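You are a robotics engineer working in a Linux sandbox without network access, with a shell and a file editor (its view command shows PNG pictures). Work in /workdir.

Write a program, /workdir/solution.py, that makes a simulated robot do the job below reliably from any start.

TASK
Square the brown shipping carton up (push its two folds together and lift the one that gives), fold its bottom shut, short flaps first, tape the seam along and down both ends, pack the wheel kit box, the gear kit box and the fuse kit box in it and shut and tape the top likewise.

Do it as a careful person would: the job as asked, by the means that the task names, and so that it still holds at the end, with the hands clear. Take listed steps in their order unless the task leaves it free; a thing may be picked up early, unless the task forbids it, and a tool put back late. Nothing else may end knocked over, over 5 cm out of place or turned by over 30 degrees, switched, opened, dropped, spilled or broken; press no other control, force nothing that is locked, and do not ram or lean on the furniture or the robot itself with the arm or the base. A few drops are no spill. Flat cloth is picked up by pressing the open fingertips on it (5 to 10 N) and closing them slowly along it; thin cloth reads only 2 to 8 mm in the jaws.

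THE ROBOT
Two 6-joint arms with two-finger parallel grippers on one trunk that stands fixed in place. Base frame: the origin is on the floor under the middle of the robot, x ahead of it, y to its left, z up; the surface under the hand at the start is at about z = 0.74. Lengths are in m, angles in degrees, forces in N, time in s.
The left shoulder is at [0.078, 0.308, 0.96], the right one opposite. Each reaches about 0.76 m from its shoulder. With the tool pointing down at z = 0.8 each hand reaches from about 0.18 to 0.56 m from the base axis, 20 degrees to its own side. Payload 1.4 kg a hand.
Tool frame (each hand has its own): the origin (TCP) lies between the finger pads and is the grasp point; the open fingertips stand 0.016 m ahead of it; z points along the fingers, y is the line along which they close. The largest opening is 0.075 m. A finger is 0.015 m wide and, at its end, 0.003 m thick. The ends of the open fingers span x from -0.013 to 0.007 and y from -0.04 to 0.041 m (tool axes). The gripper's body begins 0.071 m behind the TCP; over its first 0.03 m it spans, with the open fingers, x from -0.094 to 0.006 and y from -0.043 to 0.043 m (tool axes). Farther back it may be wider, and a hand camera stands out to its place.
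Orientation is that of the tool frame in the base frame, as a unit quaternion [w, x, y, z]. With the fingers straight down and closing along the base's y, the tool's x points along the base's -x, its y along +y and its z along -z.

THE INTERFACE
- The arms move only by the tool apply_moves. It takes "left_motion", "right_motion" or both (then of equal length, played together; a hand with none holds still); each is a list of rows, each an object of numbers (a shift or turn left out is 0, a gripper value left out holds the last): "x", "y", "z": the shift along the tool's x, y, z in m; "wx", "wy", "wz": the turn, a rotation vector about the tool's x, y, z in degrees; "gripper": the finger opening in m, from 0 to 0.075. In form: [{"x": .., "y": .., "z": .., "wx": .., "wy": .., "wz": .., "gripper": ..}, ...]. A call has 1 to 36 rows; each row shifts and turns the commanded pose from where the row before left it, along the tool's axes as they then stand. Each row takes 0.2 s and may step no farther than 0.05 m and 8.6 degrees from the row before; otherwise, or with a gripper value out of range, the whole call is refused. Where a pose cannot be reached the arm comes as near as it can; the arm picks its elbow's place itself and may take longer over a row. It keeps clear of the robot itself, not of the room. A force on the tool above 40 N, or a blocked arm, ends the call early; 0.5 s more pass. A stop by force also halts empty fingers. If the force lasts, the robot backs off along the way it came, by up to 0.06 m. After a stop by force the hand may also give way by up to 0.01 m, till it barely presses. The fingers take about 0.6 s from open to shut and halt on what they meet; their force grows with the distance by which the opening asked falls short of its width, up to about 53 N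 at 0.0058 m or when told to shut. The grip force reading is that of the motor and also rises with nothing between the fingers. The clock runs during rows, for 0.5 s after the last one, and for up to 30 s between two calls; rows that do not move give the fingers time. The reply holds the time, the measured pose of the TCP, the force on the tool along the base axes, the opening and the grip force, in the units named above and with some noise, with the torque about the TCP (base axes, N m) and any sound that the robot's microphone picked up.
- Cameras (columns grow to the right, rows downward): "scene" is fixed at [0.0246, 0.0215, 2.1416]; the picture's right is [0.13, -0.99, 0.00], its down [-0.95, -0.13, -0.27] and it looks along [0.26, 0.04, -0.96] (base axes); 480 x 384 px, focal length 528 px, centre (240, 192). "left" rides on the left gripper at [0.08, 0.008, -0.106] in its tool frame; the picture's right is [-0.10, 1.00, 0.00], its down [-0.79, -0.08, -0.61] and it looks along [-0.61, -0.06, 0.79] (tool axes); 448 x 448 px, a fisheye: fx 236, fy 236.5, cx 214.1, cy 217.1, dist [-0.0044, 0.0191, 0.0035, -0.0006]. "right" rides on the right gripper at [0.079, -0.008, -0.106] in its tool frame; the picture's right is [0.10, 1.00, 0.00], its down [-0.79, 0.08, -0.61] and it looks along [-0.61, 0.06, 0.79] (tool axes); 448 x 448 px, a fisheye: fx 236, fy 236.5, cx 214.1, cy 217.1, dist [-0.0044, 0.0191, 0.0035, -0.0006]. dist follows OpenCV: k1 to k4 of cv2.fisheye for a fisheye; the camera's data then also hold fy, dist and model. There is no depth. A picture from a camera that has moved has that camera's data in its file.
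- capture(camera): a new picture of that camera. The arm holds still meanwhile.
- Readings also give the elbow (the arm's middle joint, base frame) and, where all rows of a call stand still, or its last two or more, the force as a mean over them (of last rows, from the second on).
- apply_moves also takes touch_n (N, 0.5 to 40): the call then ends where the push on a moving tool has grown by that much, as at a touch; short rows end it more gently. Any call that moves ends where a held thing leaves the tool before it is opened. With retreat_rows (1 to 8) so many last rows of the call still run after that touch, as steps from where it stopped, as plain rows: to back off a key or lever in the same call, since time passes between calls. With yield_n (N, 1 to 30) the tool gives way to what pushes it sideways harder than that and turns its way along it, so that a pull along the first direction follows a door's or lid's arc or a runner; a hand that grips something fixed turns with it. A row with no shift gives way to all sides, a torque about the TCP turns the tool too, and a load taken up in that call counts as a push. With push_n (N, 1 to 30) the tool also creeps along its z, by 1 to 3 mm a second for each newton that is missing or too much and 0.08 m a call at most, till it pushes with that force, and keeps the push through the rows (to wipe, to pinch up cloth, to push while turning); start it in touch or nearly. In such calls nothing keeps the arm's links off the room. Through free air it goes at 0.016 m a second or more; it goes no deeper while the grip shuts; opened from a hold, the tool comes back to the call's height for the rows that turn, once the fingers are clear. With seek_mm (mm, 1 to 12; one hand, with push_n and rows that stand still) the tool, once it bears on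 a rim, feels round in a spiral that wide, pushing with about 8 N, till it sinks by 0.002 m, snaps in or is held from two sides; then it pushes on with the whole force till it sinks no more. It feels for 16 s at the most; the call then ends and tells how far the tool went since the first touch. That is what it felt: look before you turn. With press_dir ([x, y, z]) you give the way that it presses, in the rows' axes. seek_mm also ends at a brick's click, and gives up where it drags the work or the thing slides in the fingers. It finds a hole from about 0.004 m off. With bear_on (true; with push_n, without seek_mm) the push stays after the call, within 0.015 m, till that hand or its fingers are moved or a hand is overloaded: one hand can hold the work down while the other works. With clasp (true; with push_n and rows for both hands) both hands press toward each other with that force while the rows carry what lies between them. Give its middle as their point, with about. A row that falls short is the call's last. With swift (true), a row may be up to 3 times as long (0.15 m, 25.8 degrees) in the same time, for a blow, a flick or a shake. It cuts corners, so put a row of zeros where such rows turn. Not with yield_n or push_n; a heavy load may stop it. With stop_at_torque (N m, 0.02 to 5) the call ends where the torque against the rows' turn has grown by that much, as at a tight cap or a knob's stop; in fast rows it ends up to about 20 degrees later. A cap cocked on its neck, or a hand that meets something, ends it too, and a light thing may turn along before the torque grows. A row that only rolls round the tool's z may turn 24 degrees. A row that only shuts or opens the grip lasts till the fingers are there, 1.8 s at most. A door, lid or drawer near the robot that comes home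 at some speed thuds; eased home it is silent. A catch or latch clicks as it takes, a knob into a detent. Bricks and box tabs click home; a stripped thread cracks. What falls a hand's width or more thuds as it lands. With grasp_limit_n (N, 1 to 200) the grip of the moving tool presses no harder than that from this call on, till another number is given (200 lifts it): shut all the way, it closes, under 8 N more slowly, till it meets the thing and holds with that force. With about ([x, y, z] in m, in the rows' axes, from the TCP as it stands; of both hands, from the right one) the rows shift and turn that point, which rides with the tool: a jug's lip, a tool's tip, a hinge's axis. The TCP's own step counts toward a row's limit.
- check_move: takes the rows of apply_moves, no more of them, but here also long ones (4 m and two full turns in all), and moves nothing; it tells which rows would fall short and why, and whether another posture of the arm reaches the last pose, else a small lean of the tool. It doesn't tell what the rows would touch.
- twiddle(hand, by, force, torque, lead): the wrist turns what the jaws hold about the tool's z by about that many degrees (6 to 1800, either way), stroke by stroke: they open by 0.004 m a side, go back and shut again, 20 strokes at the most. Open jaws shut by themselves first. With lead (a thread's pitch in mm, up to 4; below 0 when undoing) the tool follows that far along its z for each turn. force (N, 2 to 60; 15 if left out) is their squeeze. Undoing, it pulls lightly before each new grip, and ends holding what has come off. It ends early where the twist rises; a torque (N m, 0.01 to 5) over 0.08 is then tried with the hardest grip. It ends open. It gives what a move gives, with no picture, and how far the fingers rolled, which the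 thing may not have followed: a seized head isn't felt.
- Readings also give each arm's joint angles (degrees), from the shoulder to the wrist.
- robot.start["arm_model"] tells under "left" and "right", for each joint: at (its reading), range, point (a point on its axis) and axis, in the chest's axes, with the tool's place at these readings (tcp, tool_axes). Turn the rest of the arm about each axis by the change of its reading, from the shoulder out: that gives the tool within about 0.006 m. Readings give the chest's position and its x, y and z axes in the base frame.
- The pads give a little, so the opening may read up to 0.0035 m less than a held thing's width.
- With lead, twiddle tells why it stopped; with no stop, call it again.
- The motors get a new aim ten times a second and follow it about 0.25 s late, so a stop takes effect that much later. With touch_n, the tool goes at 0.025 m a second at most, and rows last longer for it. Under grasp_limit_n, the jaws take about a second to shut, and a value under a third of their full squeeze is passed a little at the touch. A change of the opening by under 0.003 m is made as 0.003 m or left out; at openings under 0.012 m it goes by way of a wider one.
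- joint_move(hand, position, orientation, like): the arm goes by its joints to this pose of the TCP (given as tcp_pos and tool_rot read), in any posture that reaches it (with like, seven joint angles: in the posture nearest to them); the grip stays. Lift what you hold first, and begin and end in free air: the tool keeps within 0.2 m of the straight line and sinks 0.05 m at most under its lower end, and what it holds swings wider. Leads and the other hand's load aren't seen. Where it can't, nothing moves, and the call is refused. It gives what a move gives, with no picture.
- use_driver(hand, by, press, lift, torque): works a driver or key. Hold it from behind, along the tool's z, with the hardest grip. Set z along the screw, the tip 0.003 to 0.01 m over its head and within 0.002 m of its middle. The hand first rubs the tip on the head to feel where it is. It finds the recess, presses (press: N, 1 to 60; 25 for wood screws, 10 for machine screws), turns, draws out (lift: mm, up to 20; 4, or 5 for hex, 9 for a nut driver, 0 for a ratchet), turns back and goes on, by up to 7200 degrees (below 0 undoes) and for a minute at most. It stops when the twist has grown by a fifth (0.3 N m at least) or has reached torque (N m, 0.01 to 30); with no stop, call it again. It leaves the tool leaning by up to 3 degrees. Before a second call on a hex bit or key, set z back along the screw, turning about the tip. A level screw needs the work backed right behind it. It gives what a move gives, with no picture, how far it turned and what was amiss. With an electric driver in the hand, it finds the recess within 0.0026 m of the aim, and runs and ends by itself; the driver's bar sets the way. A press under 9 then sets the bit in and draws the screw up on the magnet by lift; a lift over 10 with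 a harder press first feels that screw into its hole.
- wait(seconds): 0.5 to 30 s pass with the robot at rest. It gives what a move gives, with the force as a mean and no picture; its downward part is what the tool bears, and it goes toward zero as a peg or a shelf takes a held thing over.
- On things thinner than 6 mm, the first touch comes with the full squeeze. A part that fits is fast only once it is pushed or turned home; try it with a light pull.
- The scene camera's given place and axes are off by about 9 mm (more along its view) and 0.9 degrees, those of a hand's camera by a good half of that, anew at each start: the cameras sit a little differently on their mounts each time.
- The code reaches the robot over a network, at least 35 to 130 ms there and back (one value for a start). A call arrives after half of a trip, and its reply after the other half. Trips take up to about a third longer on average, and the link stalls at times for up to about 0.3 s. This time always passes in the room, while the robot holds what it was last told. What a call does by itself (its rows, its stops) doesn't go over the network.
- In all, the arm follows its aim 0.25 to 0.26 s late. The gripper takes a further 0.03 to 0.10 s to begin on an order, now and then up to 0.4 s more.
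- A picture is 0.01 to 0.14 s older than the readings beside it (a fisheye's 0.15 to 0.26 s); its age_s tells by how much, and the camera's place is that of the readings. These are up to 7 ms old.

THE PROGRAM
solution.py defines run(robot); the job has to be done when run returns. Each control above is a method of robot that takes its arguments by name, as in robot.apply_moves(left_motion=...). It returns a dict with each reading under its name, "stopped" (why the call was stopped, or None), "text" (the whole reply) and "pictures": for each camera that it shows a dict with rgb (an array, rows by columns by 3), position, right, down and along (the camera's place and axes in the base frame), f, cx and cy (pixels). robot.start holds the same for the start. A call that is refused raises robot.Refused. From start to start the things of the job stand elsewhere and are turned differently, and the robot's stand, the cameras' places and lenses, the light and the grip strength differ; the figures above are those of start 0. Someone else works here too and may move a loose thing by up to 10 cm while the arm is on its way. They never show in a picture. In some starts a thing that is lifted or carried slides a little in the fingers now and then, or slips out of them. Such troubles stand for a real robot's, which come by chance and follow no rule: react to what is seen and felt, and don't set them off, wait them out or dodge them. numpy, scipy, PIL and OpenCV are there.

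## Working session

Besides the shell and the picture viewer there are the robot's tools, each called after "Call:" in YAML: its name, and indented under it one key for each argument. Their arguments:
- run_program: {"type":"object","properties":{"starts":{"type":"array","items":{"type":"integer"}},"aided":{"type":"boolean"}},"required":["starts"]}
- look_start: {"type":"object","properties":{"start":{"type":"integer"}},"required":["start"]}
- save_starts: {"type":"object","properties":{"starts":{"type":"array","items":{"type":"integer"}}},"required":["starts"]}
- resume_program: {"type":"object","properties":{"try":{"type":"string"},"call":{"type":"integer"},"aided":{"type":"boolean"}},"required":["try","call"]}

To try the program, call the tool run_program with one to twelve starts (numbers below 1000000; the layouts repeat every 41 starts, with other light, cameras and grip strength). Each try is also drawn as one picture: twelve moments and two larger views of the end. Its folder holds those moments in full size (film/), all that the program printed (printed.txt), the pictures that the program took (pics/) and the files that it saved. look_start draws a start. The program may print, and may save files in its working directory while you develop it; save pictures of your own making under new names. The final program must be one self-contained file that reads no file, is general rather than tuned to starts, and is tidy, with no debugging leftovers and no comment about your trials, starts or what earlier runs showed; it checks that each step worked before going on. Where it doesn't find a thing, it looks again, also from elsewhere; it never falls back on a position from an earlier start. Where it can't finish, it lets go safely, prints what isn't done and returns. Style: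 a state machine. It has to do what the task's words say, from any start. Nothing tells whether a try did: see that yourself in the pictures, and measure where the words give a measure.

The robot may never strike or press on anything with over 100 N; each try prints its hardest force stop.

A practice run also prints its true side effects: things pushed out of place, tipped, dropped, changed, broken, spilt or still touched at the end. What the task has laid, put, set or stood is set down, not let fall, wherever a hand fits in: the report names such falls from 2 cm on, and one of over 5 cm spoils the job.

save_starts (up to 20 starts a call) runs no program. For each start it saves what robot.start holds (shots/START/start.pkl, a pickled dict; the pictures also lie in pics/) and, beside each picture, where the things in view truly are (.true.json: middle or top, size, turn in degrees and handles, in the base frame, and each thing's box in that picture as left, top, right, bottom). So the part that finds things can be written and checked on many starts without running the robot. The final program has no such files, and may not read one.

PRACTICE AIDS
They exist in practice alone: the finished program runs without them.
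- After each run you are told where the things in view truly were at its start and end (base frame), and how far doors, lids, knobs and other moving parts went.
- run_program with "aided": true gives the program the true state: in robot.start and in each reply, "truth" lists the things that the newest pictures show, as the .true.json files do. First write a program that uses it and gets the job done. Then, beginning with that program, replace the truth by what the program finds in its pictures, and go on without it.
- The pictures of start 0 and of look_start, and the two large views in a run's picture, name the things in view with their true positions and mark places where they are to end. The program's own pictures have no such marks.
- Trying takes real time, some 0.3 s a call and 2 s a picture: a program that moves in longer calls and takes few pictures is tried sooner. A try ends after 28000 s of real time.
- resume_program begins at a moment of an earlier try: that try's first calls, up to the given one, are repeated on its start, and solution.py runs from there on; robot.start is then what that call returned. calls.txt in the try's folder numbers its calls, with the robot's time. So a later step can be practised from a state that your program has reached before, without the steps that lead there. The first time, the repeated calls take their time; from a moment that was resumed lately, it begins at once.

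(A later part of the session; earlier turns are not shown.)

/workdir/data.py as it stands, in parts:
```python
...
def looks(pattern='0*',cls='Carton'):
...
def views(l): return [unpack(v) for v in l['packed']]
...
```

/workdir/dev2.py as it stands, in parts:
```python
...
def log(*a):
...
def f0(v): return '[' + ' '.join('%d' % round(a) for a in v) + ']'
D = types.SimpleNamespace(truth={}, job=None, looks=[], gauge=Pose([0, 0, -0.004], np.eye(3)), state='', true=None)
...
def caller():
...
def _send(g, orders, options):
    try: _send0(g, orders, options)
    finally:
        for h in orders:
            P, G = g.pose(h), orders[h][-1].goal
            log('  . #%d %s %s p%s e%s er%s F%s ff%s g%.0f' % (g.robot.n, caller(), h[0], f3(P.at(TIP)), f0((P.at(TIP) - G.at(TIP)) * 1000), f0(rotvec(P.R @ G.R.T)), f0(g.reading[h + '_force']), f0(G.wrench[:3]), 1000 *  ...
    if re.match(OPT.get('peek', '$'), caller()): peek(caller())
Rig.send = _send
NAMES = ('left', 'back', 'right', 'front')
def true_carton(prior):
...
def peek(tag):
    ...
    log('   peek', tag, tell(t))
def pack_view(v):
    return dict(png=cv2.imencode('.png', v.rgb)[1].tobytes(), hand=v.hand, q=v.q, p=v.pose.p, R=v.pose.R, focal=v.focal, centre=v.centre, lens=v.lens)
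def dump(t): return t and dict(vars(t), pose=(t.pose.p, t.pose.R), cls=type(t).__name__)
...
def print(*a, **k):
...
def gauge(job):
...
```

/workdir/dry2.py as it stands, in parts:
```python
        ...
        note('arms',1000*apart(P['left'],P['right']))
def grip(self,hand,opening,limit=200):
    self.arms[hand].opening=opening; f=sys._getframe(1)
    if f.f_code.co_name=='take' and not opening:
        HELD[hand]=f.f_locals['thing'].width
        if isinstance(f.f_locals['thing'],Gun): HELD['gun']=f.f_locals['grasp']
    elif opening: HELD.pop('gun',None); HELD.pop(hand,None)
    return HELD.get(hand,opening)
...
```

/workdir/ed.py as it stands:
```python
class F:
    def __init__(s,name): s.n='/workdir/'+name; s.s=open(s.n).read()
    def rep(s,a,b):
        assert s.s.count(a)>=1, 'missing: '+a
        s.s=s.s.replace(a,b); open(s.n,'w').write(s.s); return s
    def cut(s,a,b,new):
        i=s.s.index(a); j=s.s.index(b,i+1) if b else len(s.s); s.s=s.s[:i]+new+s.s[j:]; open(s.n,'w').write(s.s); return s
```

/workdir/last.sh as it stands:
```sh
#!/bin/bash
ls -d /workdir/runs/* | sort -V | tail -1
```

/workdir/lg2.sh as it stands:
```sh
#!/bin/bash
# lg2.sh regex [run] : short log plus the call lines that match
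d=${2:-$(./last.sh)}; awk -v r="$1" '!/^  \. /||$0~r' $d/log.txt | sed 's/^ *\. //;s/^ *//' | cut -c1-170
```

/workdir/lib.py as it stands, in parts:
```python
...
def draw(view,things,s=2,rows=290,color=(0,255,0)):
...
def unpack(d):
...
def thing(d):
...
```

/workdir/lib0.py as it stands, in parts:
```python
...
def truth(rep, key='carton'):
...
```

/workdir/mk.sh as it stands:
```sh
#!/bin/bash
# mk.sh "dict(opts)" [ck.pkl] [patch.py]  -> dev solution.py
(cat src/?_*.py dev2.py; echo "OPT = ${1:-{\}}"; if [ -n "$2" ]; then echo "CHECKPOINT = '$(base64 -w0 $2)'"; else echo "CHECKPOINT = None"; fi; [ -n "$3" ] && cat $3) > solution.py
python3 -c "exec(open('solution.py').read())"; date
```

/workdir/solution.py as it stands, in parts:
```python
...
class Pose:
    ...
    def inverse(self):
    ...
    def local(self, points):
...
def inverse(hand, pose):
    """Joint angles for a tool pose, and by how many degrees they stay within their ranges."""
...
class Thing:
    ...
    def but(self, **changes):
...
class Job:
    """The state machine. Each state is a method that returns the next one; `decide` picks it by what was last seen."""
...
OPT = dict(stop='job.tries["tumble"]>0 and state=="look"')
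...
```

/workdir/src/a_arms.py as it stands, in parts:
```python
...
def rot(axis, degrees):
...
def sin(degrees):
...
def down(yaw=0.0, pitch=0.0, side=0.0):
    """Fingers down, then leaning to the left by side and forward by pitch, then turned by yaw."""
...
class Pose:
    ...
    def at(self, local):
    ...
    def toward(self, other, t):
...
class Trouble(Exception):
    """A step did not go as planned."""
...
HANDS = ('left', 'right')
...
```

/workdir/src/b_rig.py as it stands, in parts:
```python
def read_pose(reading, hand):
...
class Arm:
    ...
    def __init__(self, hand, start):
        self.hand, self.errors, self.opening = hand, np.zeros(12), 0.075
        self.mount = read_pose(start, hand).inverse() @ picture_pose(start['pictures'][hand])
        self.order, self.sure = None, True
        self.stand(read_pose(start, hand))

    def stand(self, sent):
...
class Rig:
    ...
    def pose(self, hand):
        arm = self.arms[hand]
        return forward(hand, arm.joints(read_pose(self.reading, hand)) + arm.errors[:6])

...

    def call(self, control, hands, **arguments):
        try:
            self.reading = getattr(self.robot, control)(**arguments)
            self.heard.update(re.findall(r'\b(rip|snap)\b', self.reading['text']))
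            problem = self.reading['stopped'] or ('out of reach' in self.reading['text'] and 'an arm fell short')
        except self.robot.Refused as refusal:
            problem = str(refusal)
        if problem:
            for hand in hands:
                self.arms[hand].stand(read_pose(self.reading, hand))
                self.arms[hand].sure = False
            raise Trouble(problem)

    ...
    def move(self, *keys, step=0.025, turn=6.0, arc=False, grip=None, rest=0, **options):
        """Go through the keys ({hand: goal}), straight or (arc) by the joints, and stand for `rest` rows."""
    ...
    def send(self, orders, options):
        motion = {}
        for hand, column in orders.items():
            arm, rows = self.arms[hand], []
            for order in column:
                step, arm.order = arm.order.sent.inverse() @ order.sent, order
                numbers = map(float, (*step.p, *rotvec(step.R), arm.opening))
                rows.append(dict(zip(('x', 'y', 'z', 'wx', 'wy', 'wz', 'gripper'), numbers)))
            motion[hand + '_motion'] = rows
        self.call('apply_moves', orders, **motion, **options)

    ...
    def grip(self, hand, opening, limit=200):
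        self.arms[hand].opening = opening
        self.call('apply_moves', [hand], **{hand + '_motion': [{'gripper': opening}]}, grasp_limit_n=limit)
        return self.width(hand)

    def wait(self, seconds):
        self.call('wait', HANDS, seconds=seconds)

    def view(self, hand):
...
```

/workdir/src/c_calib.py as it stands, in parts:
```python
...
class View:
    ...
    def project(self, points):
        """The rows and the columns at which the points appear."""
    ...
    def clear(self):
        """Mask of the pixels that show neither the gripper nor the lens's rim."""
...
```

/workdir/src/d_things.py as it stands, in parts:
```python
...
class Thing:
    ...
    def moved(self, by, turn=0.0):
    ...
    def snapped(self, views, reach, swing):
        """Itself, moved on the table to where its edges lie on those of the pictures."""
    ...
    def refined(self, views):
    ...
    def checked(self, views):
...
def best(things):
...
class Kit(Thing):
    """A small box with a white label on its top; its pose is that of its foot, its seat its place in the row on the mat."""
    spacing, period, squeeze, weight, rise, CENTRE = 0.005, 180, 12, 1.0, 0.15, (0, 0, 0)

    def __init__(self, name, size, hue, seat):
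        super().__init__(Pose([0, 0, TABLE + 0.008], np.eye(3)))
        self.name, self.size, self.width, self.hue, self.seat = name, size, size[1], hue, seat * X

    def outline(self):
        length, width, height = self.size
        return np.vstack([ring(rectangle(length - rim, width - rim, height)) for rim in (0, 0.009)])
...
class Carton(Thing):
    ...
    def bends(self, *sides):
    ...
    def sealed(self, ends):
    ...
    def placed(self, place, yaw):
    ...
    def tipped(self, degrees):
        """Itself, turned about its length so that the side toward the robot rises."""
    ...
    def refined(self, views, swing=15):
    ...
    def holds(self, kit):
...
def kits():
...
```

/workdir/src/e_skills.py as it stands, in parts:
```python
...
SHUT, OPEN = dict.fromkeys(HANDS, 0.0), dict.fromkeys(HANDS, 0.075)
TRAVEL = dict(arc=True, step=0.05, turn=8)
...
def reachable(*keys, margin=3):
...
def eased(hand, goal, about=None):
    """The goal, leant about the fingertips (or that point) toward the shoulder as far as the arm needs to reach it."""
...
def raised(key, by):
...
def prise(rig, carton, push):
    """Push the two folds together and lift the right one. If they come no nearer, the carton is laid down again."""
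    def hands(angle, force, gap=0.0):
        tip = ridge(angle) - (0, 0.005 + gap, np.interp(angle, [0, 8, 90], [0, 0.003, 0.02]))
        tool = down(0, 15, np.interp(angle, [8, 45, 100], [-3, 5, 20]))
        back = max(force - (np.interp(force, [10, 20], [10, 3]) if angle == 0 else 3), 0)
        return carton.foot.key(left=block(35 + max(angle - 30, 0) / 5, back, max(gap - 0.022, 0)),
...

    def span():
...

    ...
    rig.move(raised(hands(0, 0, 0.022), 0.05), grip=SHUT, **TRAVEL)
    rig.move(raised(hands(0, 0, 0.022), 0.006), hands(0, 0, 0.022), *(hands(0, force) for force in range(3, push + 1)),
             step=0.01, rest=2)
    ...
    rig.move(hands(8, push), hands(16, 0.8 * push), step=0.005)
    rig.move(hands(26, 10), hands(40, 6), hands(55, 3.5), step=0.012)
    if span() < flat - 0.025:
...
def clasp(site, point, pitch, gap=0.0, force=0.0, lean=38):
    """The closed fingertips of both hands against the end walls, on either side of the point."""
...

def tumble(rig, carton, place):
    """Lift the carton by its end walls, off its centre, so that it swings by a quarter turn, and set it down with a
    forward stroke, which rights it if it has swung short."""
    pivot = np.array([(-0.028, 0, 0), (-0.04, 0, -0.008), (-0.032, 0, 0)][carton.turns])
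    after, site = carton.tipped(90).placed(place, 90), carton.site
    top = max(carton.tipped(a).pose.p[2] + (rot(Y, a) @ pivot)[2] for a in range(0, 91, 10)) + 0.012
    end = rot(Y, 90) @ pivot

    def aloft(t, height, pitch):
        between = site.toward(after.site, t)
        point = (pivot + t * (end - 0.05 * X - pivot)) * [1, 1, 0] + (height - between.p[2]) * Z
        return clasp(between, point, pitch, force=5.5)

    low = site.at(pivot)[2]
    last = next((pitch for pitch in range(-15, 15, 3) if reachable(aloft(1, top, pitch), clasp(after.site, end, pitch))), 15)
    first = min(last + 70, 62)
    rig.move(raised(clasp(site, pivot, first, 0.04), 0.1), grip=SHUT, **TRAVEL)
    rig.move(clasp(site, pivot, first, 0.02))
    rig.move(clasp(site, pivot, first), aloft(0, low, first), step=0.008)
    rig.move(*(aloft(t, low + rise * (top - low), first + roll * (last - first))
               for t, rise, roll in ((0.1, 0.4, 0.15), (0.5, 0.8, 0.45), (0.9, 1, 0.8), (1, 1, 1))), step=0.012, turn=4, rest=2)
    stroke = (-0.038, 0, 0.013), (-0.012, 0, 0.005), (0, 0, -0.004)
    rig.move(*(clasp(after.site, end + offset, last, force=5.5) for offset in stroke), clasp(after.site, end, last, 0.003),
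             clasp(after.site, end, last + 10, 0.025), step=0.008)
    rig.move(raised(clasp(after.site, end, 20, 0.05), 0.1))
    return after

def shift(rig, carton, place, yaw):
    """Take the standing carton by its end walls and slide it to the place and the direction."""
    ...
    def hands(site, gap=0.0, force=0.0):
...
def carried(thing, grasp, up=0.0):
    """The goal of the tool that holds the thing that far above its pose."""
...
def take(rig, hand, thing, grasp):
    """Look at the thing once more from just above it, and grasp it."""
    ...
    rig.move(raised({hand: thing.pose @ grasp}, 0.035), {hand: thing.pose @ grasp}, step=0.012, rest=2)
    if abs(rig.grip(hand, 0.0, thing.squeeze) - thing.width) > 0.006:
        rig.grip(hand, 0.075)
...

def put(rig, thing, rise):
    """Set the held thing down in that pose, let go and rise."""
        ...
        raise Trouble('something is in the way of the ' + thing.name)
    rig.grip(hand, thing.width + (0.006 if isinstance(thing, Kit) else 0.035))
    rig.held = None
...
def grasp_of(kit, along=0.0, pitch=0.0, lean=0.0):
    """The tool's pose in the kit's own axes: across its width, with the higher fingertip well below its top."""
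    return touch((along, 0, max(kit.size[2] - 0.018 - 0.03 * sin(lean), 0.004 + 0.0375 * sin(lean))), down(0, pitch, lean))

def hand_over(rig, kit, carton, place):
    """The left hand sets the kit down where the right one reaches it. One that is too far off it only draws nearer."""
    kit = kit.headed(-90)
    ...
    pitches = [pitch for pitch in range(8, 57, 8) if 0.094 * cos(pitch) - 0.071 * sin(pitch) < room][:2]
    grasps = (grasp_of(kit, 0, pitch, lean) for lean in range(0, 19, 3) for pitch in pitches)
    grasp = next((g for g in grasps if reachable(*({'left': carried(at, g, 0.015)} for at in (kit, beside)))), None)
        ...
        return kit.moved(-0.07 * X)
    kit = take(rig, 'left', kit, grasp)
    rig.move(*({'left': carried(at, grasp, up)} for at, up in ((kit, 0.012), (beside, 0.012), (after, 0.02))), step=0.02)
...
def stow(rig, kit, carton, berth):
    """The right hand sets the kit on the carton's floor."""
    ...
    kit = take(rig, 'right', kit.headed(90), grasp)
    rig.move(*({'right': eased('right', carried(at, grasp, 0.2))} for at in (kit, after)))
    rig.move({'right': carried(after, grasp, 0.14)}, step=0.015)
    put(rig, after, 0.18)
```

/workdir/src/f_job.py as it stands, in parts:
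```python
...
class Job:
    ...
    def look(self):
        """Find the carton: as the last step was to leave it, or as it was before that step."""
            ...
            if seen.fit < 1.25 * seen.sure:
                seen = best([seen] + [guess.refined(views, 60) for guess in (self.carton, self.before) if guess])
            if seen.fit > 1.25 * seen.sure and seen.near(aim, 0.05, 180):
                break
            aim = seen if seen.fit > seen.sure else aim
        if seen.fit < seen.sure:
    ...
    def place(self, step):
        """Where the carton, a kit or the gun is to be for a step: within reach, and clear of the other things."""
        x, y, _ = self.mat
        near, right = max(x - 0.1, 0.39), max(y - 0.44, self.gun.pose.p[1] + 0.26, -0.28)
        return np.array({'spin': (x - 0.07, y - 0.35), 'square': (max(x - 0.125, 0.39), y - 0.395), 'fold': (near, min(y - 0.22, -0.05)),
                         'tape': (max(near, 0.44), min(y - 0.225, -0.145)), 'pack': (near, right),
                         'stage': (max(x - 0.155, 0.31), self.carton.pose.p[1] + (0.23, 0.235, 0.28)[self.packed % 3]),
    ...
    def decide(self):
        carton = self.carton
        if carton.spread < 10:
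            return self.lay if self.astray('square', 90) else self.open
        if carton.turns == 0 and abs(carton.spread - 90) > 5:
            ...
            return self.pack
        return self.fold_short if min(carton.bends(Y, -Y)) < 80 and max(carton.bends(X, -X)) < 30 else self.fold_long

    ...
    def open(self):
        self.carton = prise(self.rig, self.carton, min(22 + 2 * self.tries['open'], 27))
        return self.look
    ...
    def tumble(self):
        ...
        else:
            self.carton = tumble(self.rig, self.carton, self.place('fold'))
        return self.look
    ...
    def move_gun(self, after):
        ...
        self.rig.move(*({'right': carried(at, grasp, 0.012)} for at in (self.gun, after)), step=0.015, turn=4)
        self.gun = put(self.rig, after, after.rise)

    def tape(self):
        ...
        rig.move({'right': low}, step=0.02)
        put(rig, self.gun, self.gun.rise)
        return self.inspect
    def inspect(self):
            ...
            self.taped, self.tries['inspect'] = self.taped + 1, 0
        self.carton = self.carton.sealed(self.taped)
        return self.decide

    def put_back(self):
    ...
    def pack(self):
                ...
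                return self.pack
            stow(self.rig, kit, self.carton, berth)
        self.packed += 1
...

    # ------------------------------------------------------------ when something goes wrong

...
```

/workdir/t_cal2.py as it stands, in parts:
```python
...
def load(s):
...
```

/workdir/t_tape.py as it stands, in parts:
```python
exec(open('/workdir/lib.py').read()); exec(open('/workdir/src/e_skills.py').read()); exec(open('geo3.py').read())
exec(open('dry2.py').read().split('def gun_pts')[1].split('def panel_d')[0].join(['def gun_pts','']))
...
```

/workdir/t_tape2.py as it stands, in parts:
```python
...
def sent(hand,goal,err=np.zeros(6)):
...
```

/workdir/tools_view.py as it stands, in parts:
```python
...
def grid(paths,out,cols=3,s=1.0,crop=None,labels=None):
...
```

```bash
cd /workdir
python3 - <<'E'
from ed import F
b=F('src/b_rig.py')
b.rep("""        self.order, self.sure = None, True
""","""        self.order = None
""")
b.rep("def call(self, control, hands, **arguments):","def call(self, control, **arguments):")
b.rep("""            for hand in hands:
                self.arms[hand].stand(read_pose(self.reading, hand))
                self.arms[hand].sure = False
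""","""            for hand, arm in self.arms.items():
                arm.stand(read_pose(self.reading, hand))
""")
b.rep("self.call('apply_moves', orders, **motion, **options)","self.call('apply_moves', **motion, **options)")
b.cut("        arm = self.arms[hand]\n        if not arm.sure:","    def grip","""        sent = self.arms[hand].order.sent
        x, y, z, w = Rotation.from_matrix(sent.R).as_quat().tolist()
        self.call('joint_move', hand=hand, position=sent.p.tolist(), orientation=[w, x, y, z])

""")
b.rep("self.call('apply_moves', [hand], **{","self.call('apply_moves', **{").rep("self.call('wait', HANDS, seconds","self.call('wait', seconds")
e=F('src/e_skills.py')
e.cut("    rig.move(raised(hands(0, 0, 0.022), 0.006), hands(0, 0, 0.022), *(","    rig.move(hands(26, 10)","""    rig.move(raised(hands(0, 0, 0.022), 0.006), hands(0, 0, 0.022), *(hands(0, force) for force in range(3, 18)), step=0.01)
    flat = span()
    rig.move(*(hands(0, force) for force in range(18, push + 1)), hands(8, push), hands(16, 0.8 * push), step=0.005)
""")
e.cut("def tumble","def shift",'''def tumble(rig, carton, place):
    """Lift the carton by its end walls, off its centre, so that it swings by a quarter turn, and set it down."""
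    pivot = np.array([(-0.03, 0, 0), (-0.04, 0, -0.008), (-0.032, 0, 0)][carton.turns])
    after, site = carton.tipped(90).placed(place, 90), carton.site
    top = max(carton.tipped(a).pose.p[2] + (rot(Y, a) @ pivot)[2] for a in range(0, 91, 10)) + 0.012
    end = rot(Y, 90) @ pivot

    def aloft(t, height, pitch):
        between = site.toward(after.site, t)
        return clasp(between, (pivot + t * (end - pivot)) * [1, 1, 0] + (height - between.p[2]) * Z, pitch, force=5.5)

    low = site.at(pivot)[2]
    last = next((pitch for pitch in range(-15, 24, 3) if reachable(aloft(1, top, pitch), clasp(after.site, end, pitch))), 24)
    first = min(last + 70, 62)
    rig.move(raised(clasp(site, pivot, first, 0.04), 0.1), grip=SHUT, **TRAVEL)
    rig.move(clasp(site, pivot, first, 0.02))
    rig.move(clasp(site, pivot, first), aloft(0, low, first), step=0.008)
    rig.move(*(aloft(t, low + rise * (top - low), first + roll * (last - first))
               for t, rise, roll in ((0.1, 0.4, 0.15), (0.5, 0.8, 0.45), (0.9, 1, 0.8), (1, 1, 1))), step=0.012, turn=4, rest=4)
    rig.move(clasp(after.site, end - 0.004 * Z, last, force=5.5), clasp(after.site, end, last, 0.003), step=0.006)
    rig.move(clasp(after.site, end, last + 10, 0.025), raised(clasp(after.site, end, 20, 0.05), 0.1), step=0.015)
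    return after


''')
e.cut("    if abs(rig.grip(hand, 0.0, thing.squeeze)","def put",'''    width, held = rig.grip(hand, 0.0, thing.squeeze), thing.checked([rig.view(hand)])
    if abs(width - thing.width) > 0.006:
        rig.grip(hand, 0.075)
        raise Trouble('the fingers missed the ' + thing.name)
    rig.held = hand, thing, grasp
    return thing


''')
e.rep("def put(rig, thing, rise):","def put(rig, thing, rise, opening=0.075):").rep("rig.grip(hand, thing.width + (0.006 if isinstance(thing, Kit) else 0.035))","rig.grip(hand, opening)")
e.rep("0.004 + 0.0375 * sin(lean))","0.03 * sin(lean))")
e.cut("    grasps = (grasp_of(kit, 0, pitch, lean) for lean in range(0, 19, 3)","    kit = take(rig, 'left'","""    grasps = (grasp_of(kit, 0, pitch, lean) for lean in range(0, 37, 3) for pitch in pitches)
    grasp = next((g for g in grasps if reachable(*({'left': carried(at, g, 0.015)} for at in (kit, beside)))), None)
    if grasp is None:
        raise Trouble('the %s is out of reach' % kit.name)
""")
e.rep(" One that is too far off it only draws nearer.","")
e.rep("eased('right', carried(at, grasp, 0.2))} for at in (kit, after)))","eased('right', carried(at, grasp, 0.235))} for at in (kit, after)))")
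e.rep("    put(rig, after, 0.18)","    return put(rig, after, 0.18, kit.width + 0.006)")
F('src/d_things.py').rep("0.005, 180, 12, 1.0","0.005, 180, 22, 1.0")
f=F('src/f_job.py')
f.rep("put(self.rig, after, after.rise)","put(self.rig, after, after.rise, 0.058)").rep("put(rig, self.gun, self.gun.rise)","put(rig, self.gun, self.gun.rise, 0.058)")
f.rep("self.carton = tumble(self.rig, self.carton, self.place('fold'))","self.carton = tumble(self.rig, self.carton, self.place('tumble'))")
f.rep("'fold': (near, min(y - 0.22, -0.05)),\n                         ","\n                         'tumble': (max(x - 0.08, 0.39), left), 'fold': (near, left),\n                         ")
f.rep("near, right = max(x - 0.1, 0.39), max(y - 0.44, self.gun.pose.p[1] + 0.26, -0.28)","near, left, right = max(x - 0.1, 0.39), min(y - 0.22, -0.05), max(y - 0.44, self.gun.pose.p[1] + 0.26, -0.28)")
f.rep("y - 0.395), \n","y - 0.395),\n")
f.rep("min(22 + 2 * self.tries['open'], 27)","min(24 + self.tries['open'], 27)").rep("open=5,","open=8,")
f.rep("min(carton.bends(Y, -Y)) < 80 and","min(carton.bends(Y, -Y)) < 70 and")
f.rep("""        if carton.spread < 10:
            return self.lay""","""        if self.rig.heard['snap']:
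            return self.inspect
        if carton.spread < 10:
            return self.lay""")
f.rep("        self.carton = self.carton.sealed(self.taped)\n","        self.carton = self.carton.sealed(self.taped)\n        self.rig.heard.clear()\n")
f.rep("""                seen = best([seen] + [guess.refined(views, 60) for guess in (self.carton, self.before) if guess])
""","""                seen = best([seen] + [guess.refined(views, 60) for guess in (self.carton, self.before) if guess])
            if seen.fit < seen.sure:
                seen = best([seen] + [self.carton.moved(side * 0.2 * Y).refined(views, 30) for side in (1, -1)])
""")
f.cut("            stow(self.rig, kit, self.carton, berth)","    # ------------------------------------------------------------ when","""            kit = self.kits[self.packed] = stow(self.rig, kit, self.carton, berth)
        self.look()
        self.packed += self.carton.holds(kit)
        return self.decide

""")
E
python3 dry2.py all
```

```text
secs 830.8000000000048 934.8000000000067
square:122               room l    n=31  s0:7kits/t0 s12:7kits/t0 s39:7kits/t0 s26:7kits/t0
crease:219               carton flaps l[ 0 -1] n=40  s14:3p4/t1 s23:3p4/t1 s22:3p8/t3 s24:3p8/t3
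tape:357                 room r    n=39  s0:2mast/t1 s1:2mast/t1 s2:2mast/t1 s3:2mast/t1
hand_over:389            free l    n=28  s0:17/t3 s26:17/t3 s28:17/t3 s4:17/t3
stow:397                 room r    n=14  s14:7kits/t3 s23:7kits/t3 s28:7kits/t3 s4:7kits/t3
stow:399                 free r    n=40  s17:14/t3 s6:14/t3 s7:14/t3 s10:14/t3
stow:400                 free r    n=40  s19:-7/t3 s2:-6/t3 s24:-6/t3 s34:-6/t3
stow:398                 free r    n=39  s10:7/t3 s21:7/t3 s33:7/t3 s8:7/t3
stow:397                 free r    n=35  s5:8/t3 s13:8/t3 s18:8/t3 s38:8/t3
drag:47                  gun r     n=1  s3:8/t0
look:78<survey           cartonroom n=1  s37:4leaflet/t0
```

```bash
cd /workdir; python3 - <<'E'
from ed import F
d=F('dev2.py')
d.rep("""    if re.match(OPT.get('peek', '$'), caller()): peek(caller())
""","""    if re.match(OPT.get('peek', '$'), caller()): peek(caller())
    if g.held and re.match(OPT.get('inhand', '$'), caller()): inhand(g, caller())
""")
d.rep("def pack_view(v):","""def inhand(g, tag):
    hand, thing, grasp = g.held; v = g.view(hand); t = D.truth.get('red tape gun' if isinstance(thing, Gun) else thing.name); P = g.pose(hand) @ grasp.inverse()
    D.looks.append(dict(state=D.state, n=g.robot.n, how='inhand', views=[pack_view(v)], prior=dump(thing.but(pose=P)), seen=None, true=None, truth=t))
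    if t: log('   inhand', tag, f0(1000 * (P.local(D.gauge.at(t['centre'])) - (0 if isinstance(thing, Gun) else thing.size[2] / 2) * Z)), 'tilt %d/%d' % (t['tilt'], math.degrees(math.acos(np.clip(P.R[2, 2], -1, 1)))))
def pack_view(v):""")
E
./mk.sh "dict(stop='state==\"tape\" or job.tries[\"fold_long\"]>10',peek='crease:1[0-9]')" runs/064_start80/ck_416.pkl; sed -i 's/^def run(robot):\n    if CHECKPOINT/&/' solution.py; cat >> solution.py <<'E'
_run = run
def run(robot):
    Job.fold_short = functools.wraps(Job.fold_short)(lambda j: j.rig.heard.clear() or j.fold_long)
    _run(robot)
E
grep -n "== fold_short #416" runs/064_start80/log.txt
```

```text
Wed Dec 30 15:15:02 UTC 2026
566:== fold_short #416 t962
```

Call:
resume_program:
  try: "064_start80"
  call: 416
  aided: true

```text
start 80: the program ran to its end; ended at 1124 s after 108 calls; force stops 0; side effects: none; picture: runs/067_start80/film.png
truly, at the start (base frame, m): brown shipping carton middle [0.375, -0.06, 0.742], turned -90.0 degrees; wheel kit box middle [0.375, 0.285, 0.765], turned -90.0 degrees; brown shipping carton inside top [0.33, -0.06, 0.818], turned -90.0 degrees; gear kit box middle [0.467, 0.285, 0.768], turned -90.0 degrees; fuse kit box middle [0.287, 0.285, 0.762], turned -90.0 degrees; brown shipping carton left bottom flap middle [0.29, -0.025, 0.748], turned to 0.0 degrees (shut 90.0, open 0.0); brown shipping carton front bottom flap middle [0.286, -0.06, 0.742], turned to 0.0 degrees (shut 90.0, open 0.0); brown shipping carton left wall middle [0.375, -0.025, 0.748], turned to 2.0 degrees (shut 90.0, open 0.0); brown shipping carton back bottom flap middle [0.286, -0.21, 0.751], turned to 0.0 degrees (shut 90.0, open 0.0); brown shipping carton left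 top flap middle [0.46, -0.025, 0.748], turned to 0.0 degrees (shut 90.0, open 0.0); brown shipping carton back wall middle [0.375, -0.21, 0.751], turned to 178.0 degrees (shut 90.0, open 0.0); brown shipping carton front top flap middle [0.464, -0.06, 0.742], turned to 0.0 degrees (shut 90.0, open 0.0); order board middle [0.375, 0.285, 0.744], turned -90.0 degrees; brown shipping carton back top flap middle [0.464, -0.21, 0.751], turned to 0.0 degrees (shut 90.0, open 0.0); oak board middle [0.3, 0.54, 0.865], turned -90.0 degrees; sanding block middle [0.46, 0.5, 0.865], turned -90.0 degrees
truly, at the end (base frame, m): brown shipping carton middle [0.493, -0.094, 0.792], turned -48.0 degrees; wheel kit box middle [0.476, -0.144, 0.763], turned -51.0 degrees; gear kit box middle [0.406, -0.159, 0.767], turned -50.0 degrees; brown shipping carton back top flap middle [0.403, -0.179, 0.867], turned to 51.4 degrees (shut 90.0, open 0.0); brown shipping carton front top flap middle [0.493, -0.094, 0.881], turned to -1.4 degrees (shut 90.0, open 0.0); brown shipping carton left top flap middle [0.388, -0.091, 0.842], turned to 86.1 degrees (shut 90.0, open 0.0); brown shipping carton right top flap middle [0.485, -0.202, 0.84], turned to 88.0 degrees (shut 90.0, open 0.0); brown shipping carton left wall middle [0.362, -0.063, 0.792], turned to 88.6 degrees (shut 90.0, open 0.0); brown shipping carton back wall middle [0.38, -0.199, 0.792], turned to 91.4 degrees (shut 90.0, open 0.0); brown shipping carton right wall middle [0.511, -0.23, 0.792], turned to 88.6 degrees (shut 90.0, open 0.0); brown shipping carton left bottom flap middle [0.388, -0.091, 0.745], turned to 89.7 degrees (shut 90.0, open 0.0); brown shipping carton right bottom flap middle [0.485, -0.202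, 0.745], turned to 89.7 degrees (shut 90.0, open 0.0); red tape gun middle [0.378, -0.426, 0.769], turned 8.0 degrees; carton leaflet middle [0.66, 0.13, 0.873], turned -90.0 degrees; order board middle [0.375, 0.285, 0.744], turned -90.0 degrees
truly, parts that move: brown shipping carton left bottom flap turns from 90 (shut) to 0 (open) degrees: 0 at the start, 0 to 162.6 on the way, 89.7 at the end; brown shipping carton front bottom flap turns from 90 (shut) to 0 (open) degrees: 0 at the start, -0.8 to 90.5 on the way, 90 at the end; brown shipping carton left wall turns from 90 (shut) to 0 (open) degrees: 2 at the start, 2 to 135 on the way, 88.6 at the end; brown shipping carton back bottom flap turns from 90 (shut) to 0 (open) degrees: 0 at the start, -1.5 to 90.7 on the way, 90 at the end; brown shipping carton left top flap turns from 90 (shut) to 0 (open) degrees: 0 at the start, 0 to 132.1 on the way, 86.1 at the end; brown shipping carton back wall turns from 90 (shut) to 0 (open) degrees: 178 at the start, 45 to 178 on the way, 91.4 at the end; brown shipping carton front top flap turns from 90 (shut) to 0 (open) degrees: 0 at the start, -5.8 to 2.2 on the way, -1.4 at the end; brown shipping carton back top flap turns from 90 (shut) to 0 (open) degrees: 0 at the start, -3 to 90.3 on the way, 51.4 at the end
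```

```bash
cd /workdir; ./lg2.sh 'crease:1[0-9] ' | sed 's/ er\[[^]]*\]//;s/ g0$//;s/peek crease:1[0-9] //;s/t3 sp8. \[90 90 90 90\]//' | head -70
```

```text
== inspect #416 t962
r car [0.442 -0.140 0.788] y127 [79 -1 83 0] e[-2 -1] -1 s-1 f[-2 2 1 0] fit0.36
tape [0.103 0.103 0.042 0.035] {'rip': 14, 'snap': 1}
== fold_long #423 t973
#426 crease:15 r p[0.341 -0.158 0.897] e[-2 -1 1] F[-8 -6 1] ff[-3 -2 4]
#426 crease:15 l p[0.482 -0.053 0.819] e[3 4 -8] F[12 1 -2] ff[2 1 0]
[0.441 -0.141 0.788] y128 [79 3 83 0]
#428 crease:15 r p[0.348 -0.152 0.897] e[-5 -2 2] F[-9 -7 2] ff[-4 -3 5]
#428 crease:15 l p[0.484 -0.053 0.820] e[5 3 -8] F[13 0 -2] ff[3 2 0]
[0.441 -0.141 0.788] y128 [79 10 84 0]
#430 crease:15 r p[0.354 -0.145 0.894] e[-6 0 0] F[-10 -8 3] ff[-5 -4 6]
#430 crease:15 l p[0.485 -0.053 0.820] e[6 3 -8] F[10 5 -1] ff[5 4 0]
[0.441 -0.140 0.788] y128 [79 19 84 0]
#432 crease:15 r p[0.354 -0.143 0.894] e[-13 -4 2] F[-14 -10 4] ff[-7 -5 7]
#432 crease:15 l p[0.486 -0.053 0.820] e[6 4 -8] F[13 5 0] ff[6 5 0]
[0.441 -0.140 0.789] y128 [80 22 85 0]
#434 crease:15 r p[0.354 -0.144 0.893] e[-14 -4 2] F[-14 -12 6] ff[-9 -7 9]
#434 crease:15 l p[0.486 -0.053 0.819] e[7 4 -8] F[10 8 0] ff[8 6 0]
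[0.441 -0.140 0.788] y128 [80 23 85 0]
#436 crease:15 r p[0.355 -0.142 0.892] e[-12 -3 0] F[-11 -9 5] ff[-9 -7 9]
#436 crease:15 l p[0.486 -0.053 0.819] e[7 4 -8] F[11 9 1] ff[8 6 0]
[0.441 -0.140 0.788] y128 [81 25 86 0]
#438 crease:15 r p[0.358 -0.141 0.891] e[-12 -3 0] F[-16 -12 4] ff[-9 -7 9]
#438 crease:15 l p[0.486 -0.053 0.819] e[7 4 -8] F[11 9 2] ff[8 6 0]
[0.441 -0.140 0.788] y128 [81 27 86 0]
#440 crease:15 r p[0.376 -0.129 0.879] e[4 6 -10] F[-8 -6 0] ff[-9 -7 9]
#440 crease:15 l p[0.473 -0.063 0.820] e[-6 -6 -8] F[9 2 0] ff[8 6 0]
[0.410 -0.166 0.788] y137 [82 24 86 0]
#442 crease:15 r p[0.419 -0.095 0.870] e[36 33 -9] F[0 -2 6] ff[-8 -6 13]
#442 crease:15 l p[0.428 -0.078 0.820] e[-51 -21 -7] F[-3 1 1] ff[7 5 0]
[0.406 -0.177 0.799] y144 t3+8 sp89 [90 90 90 90][80 24 86 -6]
#444 crease:15 r p[0.392 -0.117 0.846] e[0 4 -17] F[5 2 4] ff[-4 -3 12]
#444 crease:15 l p[0.461 -0.065 0.821] e[-18 -8 -6] F[-3 0 -3] ff[2 2 0]
[0.403 -0.182 0.791] y144 t3+2 sp89 [90 90 90 90][80 24 86 -4]
#446 crease:15 r p[0.385 -0.123 0.834] e[-13 -7 -13] F[4 2 2] ff[-1 0 6]
#446 crease:15 l p[0.475 -0.061 0.822] e[-5 -4 -5] F[3 -2 -2] ff[1 1 0]
[0.402 -0.184 0.788] y144 [89 24 86 -3]
#448 crease:15 r p[0.386 -0.123 0.830] e[-14 -7 -10] F[4 2 3] ff[0 0 7]
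#448 crease:15 l p[0.475 -0.061 0.823] e[-4 -4 -4] F[2 -2 -3] ff[1 1 0]
[0.402 -0.184 0.788] y144 [93 24 86 -3]
r car [0.401 -0.184 0.788] y144 [80 23 86 -1] e[2 -2] -1 s0 f[-1 2 3 -1] fit0.48
r car [0.402 -0.183 0.788] y144 [80 23 86 -1] e[1 -2] -1 s0 f[1 4 3 -3] fit0.44
== fold_long #457 t1009
r car [0.439 -0.145 0.788] y127 [80 23 86 -1] e[0 -1] -0 s-0 f[-1 3 2 -5] fit0.52
== fold_long #464 t1033
#467 crease:15 r p[0.354 -0.153 0.893] e[11 9 -3] F[-7 -5 -1] ff[-3 -2 4]
#467 crease:15 l p[0.474 -0.066 0.822] e[-4 -6 -6] F[7 -1 -2] ff[2 1 0]
[0.434 -0.154 0.788] y131 [80 24 86 -1]
#469 crease:15 r p[0.357 -0.150 0.894] e[-4 -1 0] F[-7 -5 2] ff[-1 -1 4]
#469 crease:15 l p[0.473 -0.066 0.822] e[-5 -6 -5] F[6 -4 -2] ff[1 1 0]
[0.434 -0.154 0.788] y131 [81 24 86 -1]
#471 crease:15 r p[0.357 -0.148 0.893] e[-12 -6 3] F[-10 -7 3] ff[-2 -2 3]
#471 crease:15 l p[0.475 -0.066 0.821] e[-3 -5 -6] F[6 -2 -1] ff[1 1 0]
[0.436 -0.153 0.788] y130 [81 26 86 -1]
#473 crease:15 r p[0.357 -0.147 0.892] e[-12 -5 2] F[-8 -8 3] ff[-5 -4 5]
#473 crease:15 l p[0.477 -0.065 0.821] e[-1 -5 -6] F[7 1 -1] ff[4 3 0]
[0.436 -0.153 0.788] y130 [82 29 86 -1]
#475 crease:15 r p[0.396 -0.120 0.885] e[26 21 -5] F[-5 -3 -1] ff[-8 -6 8]
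#475 crease:15 l p[0.452 -0.075 0.821] e[-26 -15 -6] F[2 1 2] ff[6 5 0]
[0.408 -0.175 0.788] y141 [80 24 86 -1]
#477 crease:15 r p[0.394 -0.122 0.875] e[13 11 -5] F[1 0 3] ff[-3 -3 5]
#477 crease:15 l p[0.463 -0.068 0.822] e[-15 -8 -6] F[-2 0 -3] ff[2 1 0]
[0.404 -0.179 0.788] y143 [80 24 86 -2]
#479 crease:15 r p[0.387 -0.125 0.854] e[-3 1 -10] F[6 4 0] ff[-2 -2 6]
#479 crease:15 l p[0.473 -0.065 0.823] e[-5 -4 -5] F[-2 0 -2] ff[1 1 0]
[0.404 -0.179 0.788] y143 [80 24 86 -2]
#481 crease:15 r p[0.381 -0.129 0.834] e[-16 -8 -15] F[5 3 0] ff[-1 -1 6]
#481 crease:15 l p[0.473 -0.065 0.823] e[-5 -4 -5] F[-2 0 -3] ff[1 1 0]
[0.404 -0.179 0.788] y143 [90 24 86 -2]
#483 crease:15 r p[0.380 -0.129 0.824] e[-19 -10 -17] F[4 3 1] ff[0 0 7]
```

```bash
cd /workdir; ./lg2.sh 'xxx' runs/067_start80 | grep -v peek | sed 's/t3 sp8. \[90 90 90 90\]//' | tail -8 | cut -c1-110;  grep 'peek' runs/067_start80/log.txt | tail -13 | sed 's/.*90 90 90 90\]//' | tr '\n' ' '
```

```text
r car [0.404 -0.179 0.788] y143 [80 24 86 -2] e[1 -3] -1 s1 f[-1 4 3 -2] fit0.47
r car [0.404 -0.179 0.788] y143 [80 24 86 -2] e[1 -2] -1 s0 f[1 4 4 -3] fit0.43
== fold_long #492 t1070
r car [0.439 -0.144 0.788] y127 [80 24 86 -2] e[-1 -1] -0 s0 f[-3 3 2 -6] fit0.46
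== fold_long #499 t1094
r car [0.435 -0.154 0.788] y131 [86 51 88 -1] e[0 -3] -1 s-0 f[0 4 4 -1] fit0.49
== fold_long #524 t1124
== end #524 t1124
[80 24 86 -2] [80 24 86 -2] [90 24 86 -2] [100 24 86 -2] [80 24 86 -1] [81 25 86 -1] [81 26 86 -1] [85 44 88 -1] [86 54 88 -1] [88 65 89 -1] [88 74 89 -1] [90 88 90 -1] [90 90 90 -1] 
```

```bash
cd /workdir; for d in 064_start80 064_start74 063_start69 063_start47 063_start43; do echo $d; ./lg2.sh 'take:7 r|put:4 r' runs/$d | awk '/== pack/{p=1} /== fold_short/{p=0} p' | grep -B3 'put:4 r' | grep -B1 -A2 'c gea\|c whe' | grep -v '^--\|== \|r whe\|r gea' | sed 's/ er.*//;s/ fit.*//' | tr '\n' ';' | sed 's/;c /\nc /g'; echo; done
```

```text
064_start80
c whe [0.304 0.067 0.736] y-90 e[1 -4] -0
c whe [0.304 0.067 0.736] y-90 e[1 -7] -1;#290 take:7 r p[0.303 0.085 0.755] e[-2 3 3];#295 put:4 r p[0.416 -0.174 0.761] e[0 0 4]
c gea [0.304 0.076 0.736] y-90 e[4 -9] -0;#322 take:7 r p[0.309 0.067 0.761] e[0 0 3];#327 put:4 r p[0.354 -0.161 0.771] e[-1 -2 7];
064_start74
c whe [0.348 0.049 0.736] y-89 e[3 -3] -1;#306 take:7 r p[0.352 0.072 0.756] e[2 4 4];#311 put:4 r p[0.442 -0.196 0.765] e[4 -1 7]
c gea [0.346 0.053 0.736] y-89 e[1 -1] 0;#338 take:7 r p[0.350 0.054 0.763] e[3 2 5];#343 put:4 r p[0.382 -0.186 0.777] e[4 0 13];
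063_start69
c whe [0.356 -0.104 0.736] y-90 e[1 -4] 0;#284 take:7 r p[0.361 -0.088 0.759] e[4 -2 7];#289 put:4 r p[0.425 -0.288 0.761] e[1 1 4]
c gea [0.310 -0.049 0.736] y-87 e[3 -4] -1;#316 take:7 r p[0.314 -0.053 0.758] e[1 1 0];#321 put:4 r p[0.366 -0.291 0.766] e[2 -2 3];
063_start47
c whe [0.308 0.034 0.736] y-90 e[4 -2] -1;#260 take:7 r p[0.315 0.057 0.753] e[2 2 1];#265 put:4 r p[0.418 -0.203 0.759] e[-2 1 2]
c gea [0.308 0.039 0.736] y-90 e[2 -1] -1;#292 take:7 r p[0.311 0.042 0.760] e[2 3 2];#297 put:4 r p[0.361 -0.193 0.776] e[0 2 12];
063_start43
c whe [0.371 -0.051 0.736] y-90 e[0 -1] 0;#285 take:7 r p[0.373 -0.027 0.752] e[1 3 0];#290 put:4 r p[0.459 -0.285 0.760] e[1 0 3]
c gea [0.371 -0.047 0.736] y-89 e[1 0] -0;#317 take:7 r p[0.373 -0.046 0.759] e[1 1 1];#322 put:4 r p[0.399 -0.279 0.767] e[0 0 4];
```

```bash
cd /workdir; cat t_see.py | head -40; python3 - <<'E'
import pickle
L=pickle.load(open('runs/064_start80/looks.pkl','rb'))
print([(i,l['n'],l['how'][0],l['prior'].get('name','car')[:3]) for i,l in enumerate(L) if l['prior']['cls']=='Kit' and l['state']=='pack'])
E
```

```text
"""t_see.py run n:how[:view] ... draws seen (green) over the views"""
exec(open('/workdir/data.py').read())
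L=pickle.load(open(glob.glob('/workdir/runs/%s*/looks.pkl'%sys.argv[1])[0],'rb')); ims=[];lab=[]
for a in sys.argv[2].split(','):
    n,*k=a.split(':'); l=[l for l in L if l['n']>=int(n) and l['views']][0]
    for i,v in enumerate(l['views']):
        if k and str(i) not in k: continue
        ims.append(draw(unpack(v),[thing(l['seen'])] if len(sys.argv)<4 else [],s=1.3)); lab.append('%d %s %d'%(l['n'],v['hand'],i))
grid(ims,'/workdir/v/a.png',2,labels=lab)
[(34, 272, 'r', 'whe'), (35, 275, 'c', 'whe'), (36, 286, 'r', 'whe'), (37, 286, 'f', 'whe'), (38, 286, 'c', 'whe'), (39, 289, 'c', 'whe'), (41, 304, 'r', 'gea'), (42, 307, 'c', 'gea'), (43, 318, 'r', 'gea'), (44, 321, 'c', 'gea'), (46, 336, 'r', 'fus'), (47, 339, 'c', 'fus'), (48, 350, 'r', 'fus'), (49, 353, 'c', 'fus')]
```

```bash
cd /workdir; grep -n "def draw" -A14 data.py; python3 - <<'E'
exec(open('/workdir/data.py').read())
L=pickle.load(open('runs/064_start80/looks.pkl','rb')); ims=[]
for i in (39,44,49):
    l=L[i]; v=unpack(l['views'][0]); s=thing(l['seen']); c=v.project(s.pose.p[None]).ravel()*2.5
    im=draw(v,[s],s=2.5); x,y=int(c[0]),int(c[1]); ims.append(im[max(y-230,0):y+190,max(x-200,0):x+200])
grid(ims,'v/a.png',3,labels=['w','g','f'])
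E
```

```text
(no output)
```

View /workdir/v/a.png

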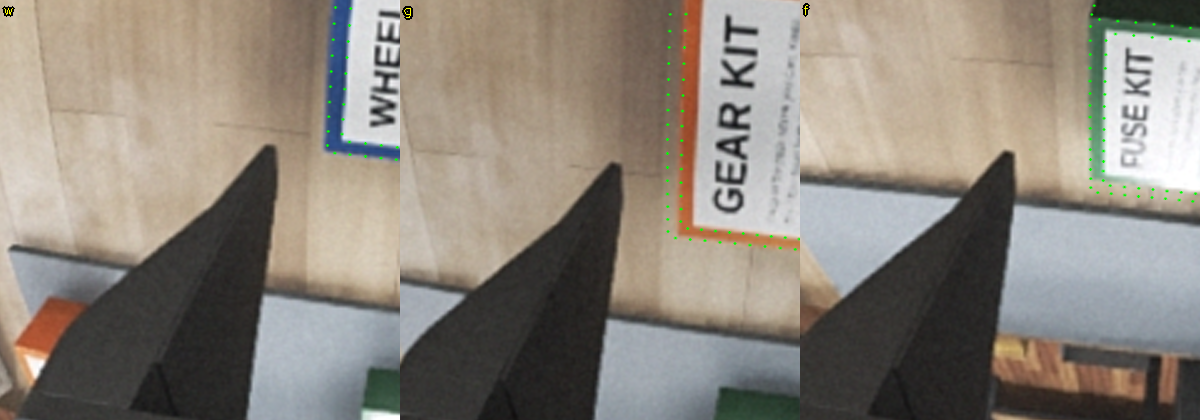

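```bash
cd /workdir; cat data.py | head -30; python3 - <<'E'
exec(open('/workdir/data.py').read())
ims=[]
for r,I in (('064_start80',(39,44,49)),):
  L=pickle.load(open('runs/%s/looks.pkl'%r,'rb'))
  for i in I:
    l=L[i]; v=unpack(l['views'][0]); s=thing(l['seen']); im=draw(v,[s],s=2.5); ims.append(im[0:560,330:770])
grid(ims,'v/a.png',3,labels=['w','g','f'])
E
```

```text
"""all carton looks with truth"""
exec(open('/workdir/lib.py').read())
def looks(pattern='0*',cls='Carton'):
    out=[]
    for f in sorted(glob.glob('/workdir/runs/%s/looks.pkl'%pattern)):
        last=None
        for l in pickle.load(open(f,'rb')):
            if l['prior']['cls']!=cls or not l['true']: continue
            t=thing(l['true'])
            if l['how']=='refined' and l['views']: out.append(dict(name='%s#%d'%(f.split('/')[-2].replace('_start','s'),l['n']),packed=l['views'],prior=thing(l['prior']),true=t,last=last,seen=thing(l['seen'])))
            last=t
    return out
def views(l): return [unpack(v) for v in l['packed']]
def level(t):
    R=rot(Z,t.yaw-90)@rot(Y,90*t.turns)@Carton().pose.R
    return t.but(pose=Pose(t.pose.p,R)).rested() if t.spread>10 else t.but(pose=Pose([*t.pose.p[:2],TABLE+0.0065],R))
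def f0(v): return '['+' '.join('%d'%round(a) for a in v)+']'
def tell(t): return 'y%.0f t%d sp%.0f '%(t.yaw,t.turns,t.spread)+''.join(f0(f) if np.abs(f).max()>4 else '-' for f in t.flaps)
```

View /workdir/v/a.png

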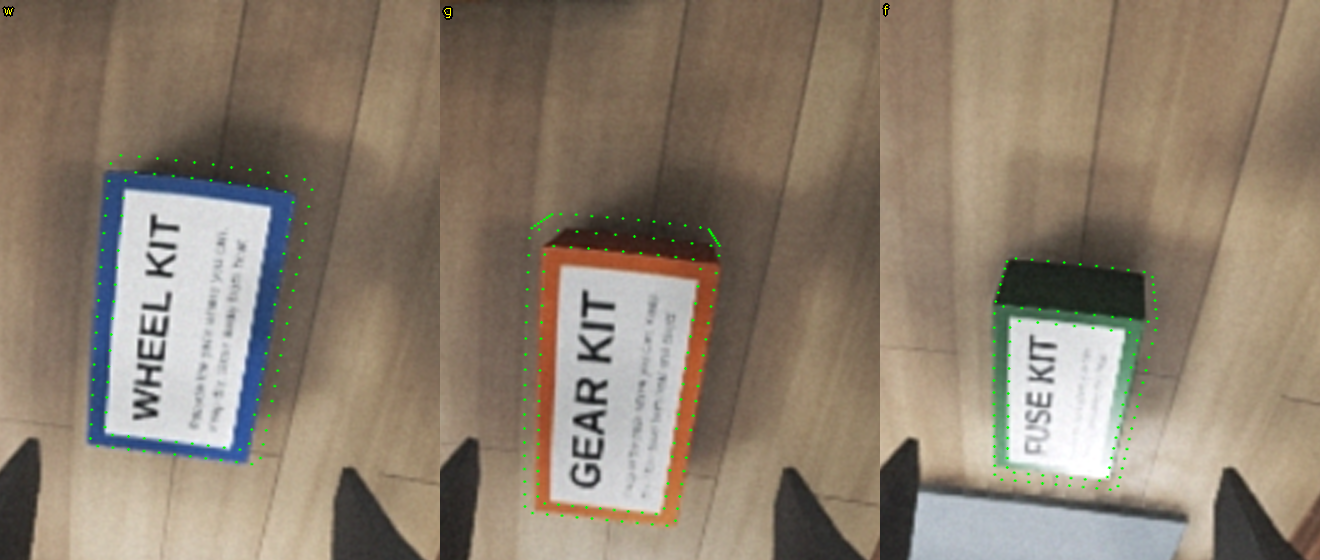

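```bash
cd /workdir; export OMP_NUM_THREADS=1; cat > t_z.py <<'E'
exec(open('/workdir/data.py').read())
import multiprocessing
def job(f):
    out=[]
    for l in pickle.load(open(f,'rb')):
        if l['how']!='checked' or not l['true'] or l['prior']['cls']=='Carton' or len(l['views'])!=1: continue
        V=views(dict(packed=l['views'])); p=thing(l['prior']); t=thing(l['true']); s=thing(l['seen'])
        if np.linalg.norm(V[0].pose.p-p.pose.p)>0.28: continue
        C=[(dz,p.moved(dz/1000*Z).snapped(V,0.008,4)) for dz in range(-15,13,3)]
        dz,c=max(C,key=lambda a:a[1].fit)
        out.append('%s%s%+d(%.0f,%.0f>%.0f,%.0f)'%(V[0].hand[0],p.name[0],dz,*(1000*(s.pose.p-t.pose.p)[:2]),*(1000*(c.pose.p-t.pose.p)[:2])))
    return f.split('/')[1],out
for n,o in multiprocessing.Pool(2).imap(job,sorted(glob.glob('runs/06[34]*/looks.pkl'))):
    if o: print(n,' '.join(o[:2]+[a for a in o[2:] if a[1]!='t'][:6]))
E
time python3 t_z.py
```

```text
063_start101 rt-3(-14,2>-7,2) rt+0(3,3>3,3) lw-9(0,6>3,2) rw-9(3,1>4,3) lg-12(1,7>3,2) lg-12(-2,8>2,3)
063_start43 rt-3(-5,2>2,2) rt+0(2,0>2,0) lw-6(1,-3>2,-6) rw-6(0,-1>1,-0) lg-6(4,-3>5,-5) rg-6(1,-0>1,1) rf-6(0,-4>3,-1)
063_start47 rt+0(5,-1>5,-1) rt+3(4,1>3,0) lw-3(-1,-1>-1,-2) rw-6(4,-2>3,-1) lg-6(-0,-1>-0,-2) rg-6(2,-1>2,0) lf+0(-1,-2>-1,-2) rf-6(2,-4>2,0)
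063_start69 rt-3(4,-1>4,-1) lw-9(1,-1>2,-4) rw-9(1,-4>3,-4) rw-9(5,-4>3,-4) rw-9(1,-4>3,-3) lg-12(-1,1>2,-5) rg-6(3,-4>3,-3) rf-9(0,-9>3,-4)
064_start142 rt-3(-14,-3>-6,-1) rt+0(2,-0>2,-0) lw-9(1,2>3,-2) rw-6(4,-3>4,-2)
064_start53 rt+0(1,-0>1,-0) rt+3(1,2>1,1) lw-6(2,2>2,-0) lw-6(2,2>2,0) lw-6(3,2>2,0) lw-6(3,3>2,1) lw-6(2,1>2,-0) lw-6(3,1>2,-0)
064_start62 rt+0(1,2>1,2) rt+3(1,3>1,2) lw-6(3,1>3,-1) rw-6(4,0>5,1)
064_start64 rt-3(-3,1>0,1) rt-3(1,2>1,3)
064_start74 rt+0(3,-1>3,-1) rt+3(3,1>2,-0) lw-6(-1,-0>-1,-2) rw-6(3,-3>3,-2) lg-6(1,0>2,-1) rg-6(1,-1>1,0) lf-3(-1,-0>-1,-1) rf-6(1,-5>1,-0)
064_start78 rt-9(-2,0>9,1) rt-3(3,0>3,1) lw-6(1,-3>1,-4) rw-6(2,1>2,2)
064_start80 rt-6(-6,-2>0,-1) rt-6(0,-1>1,0) lw-12(2,3>3,-1) rw-12(1,-7>3,-2) lg-12(2,2>4,-2) rg-12(4,-9>2,-1) lf-6(4,2>4,0) rf-15(-0,-8>2,1)
real	0m30.427s
user	0m54.841s
sys	0m1.341s
```

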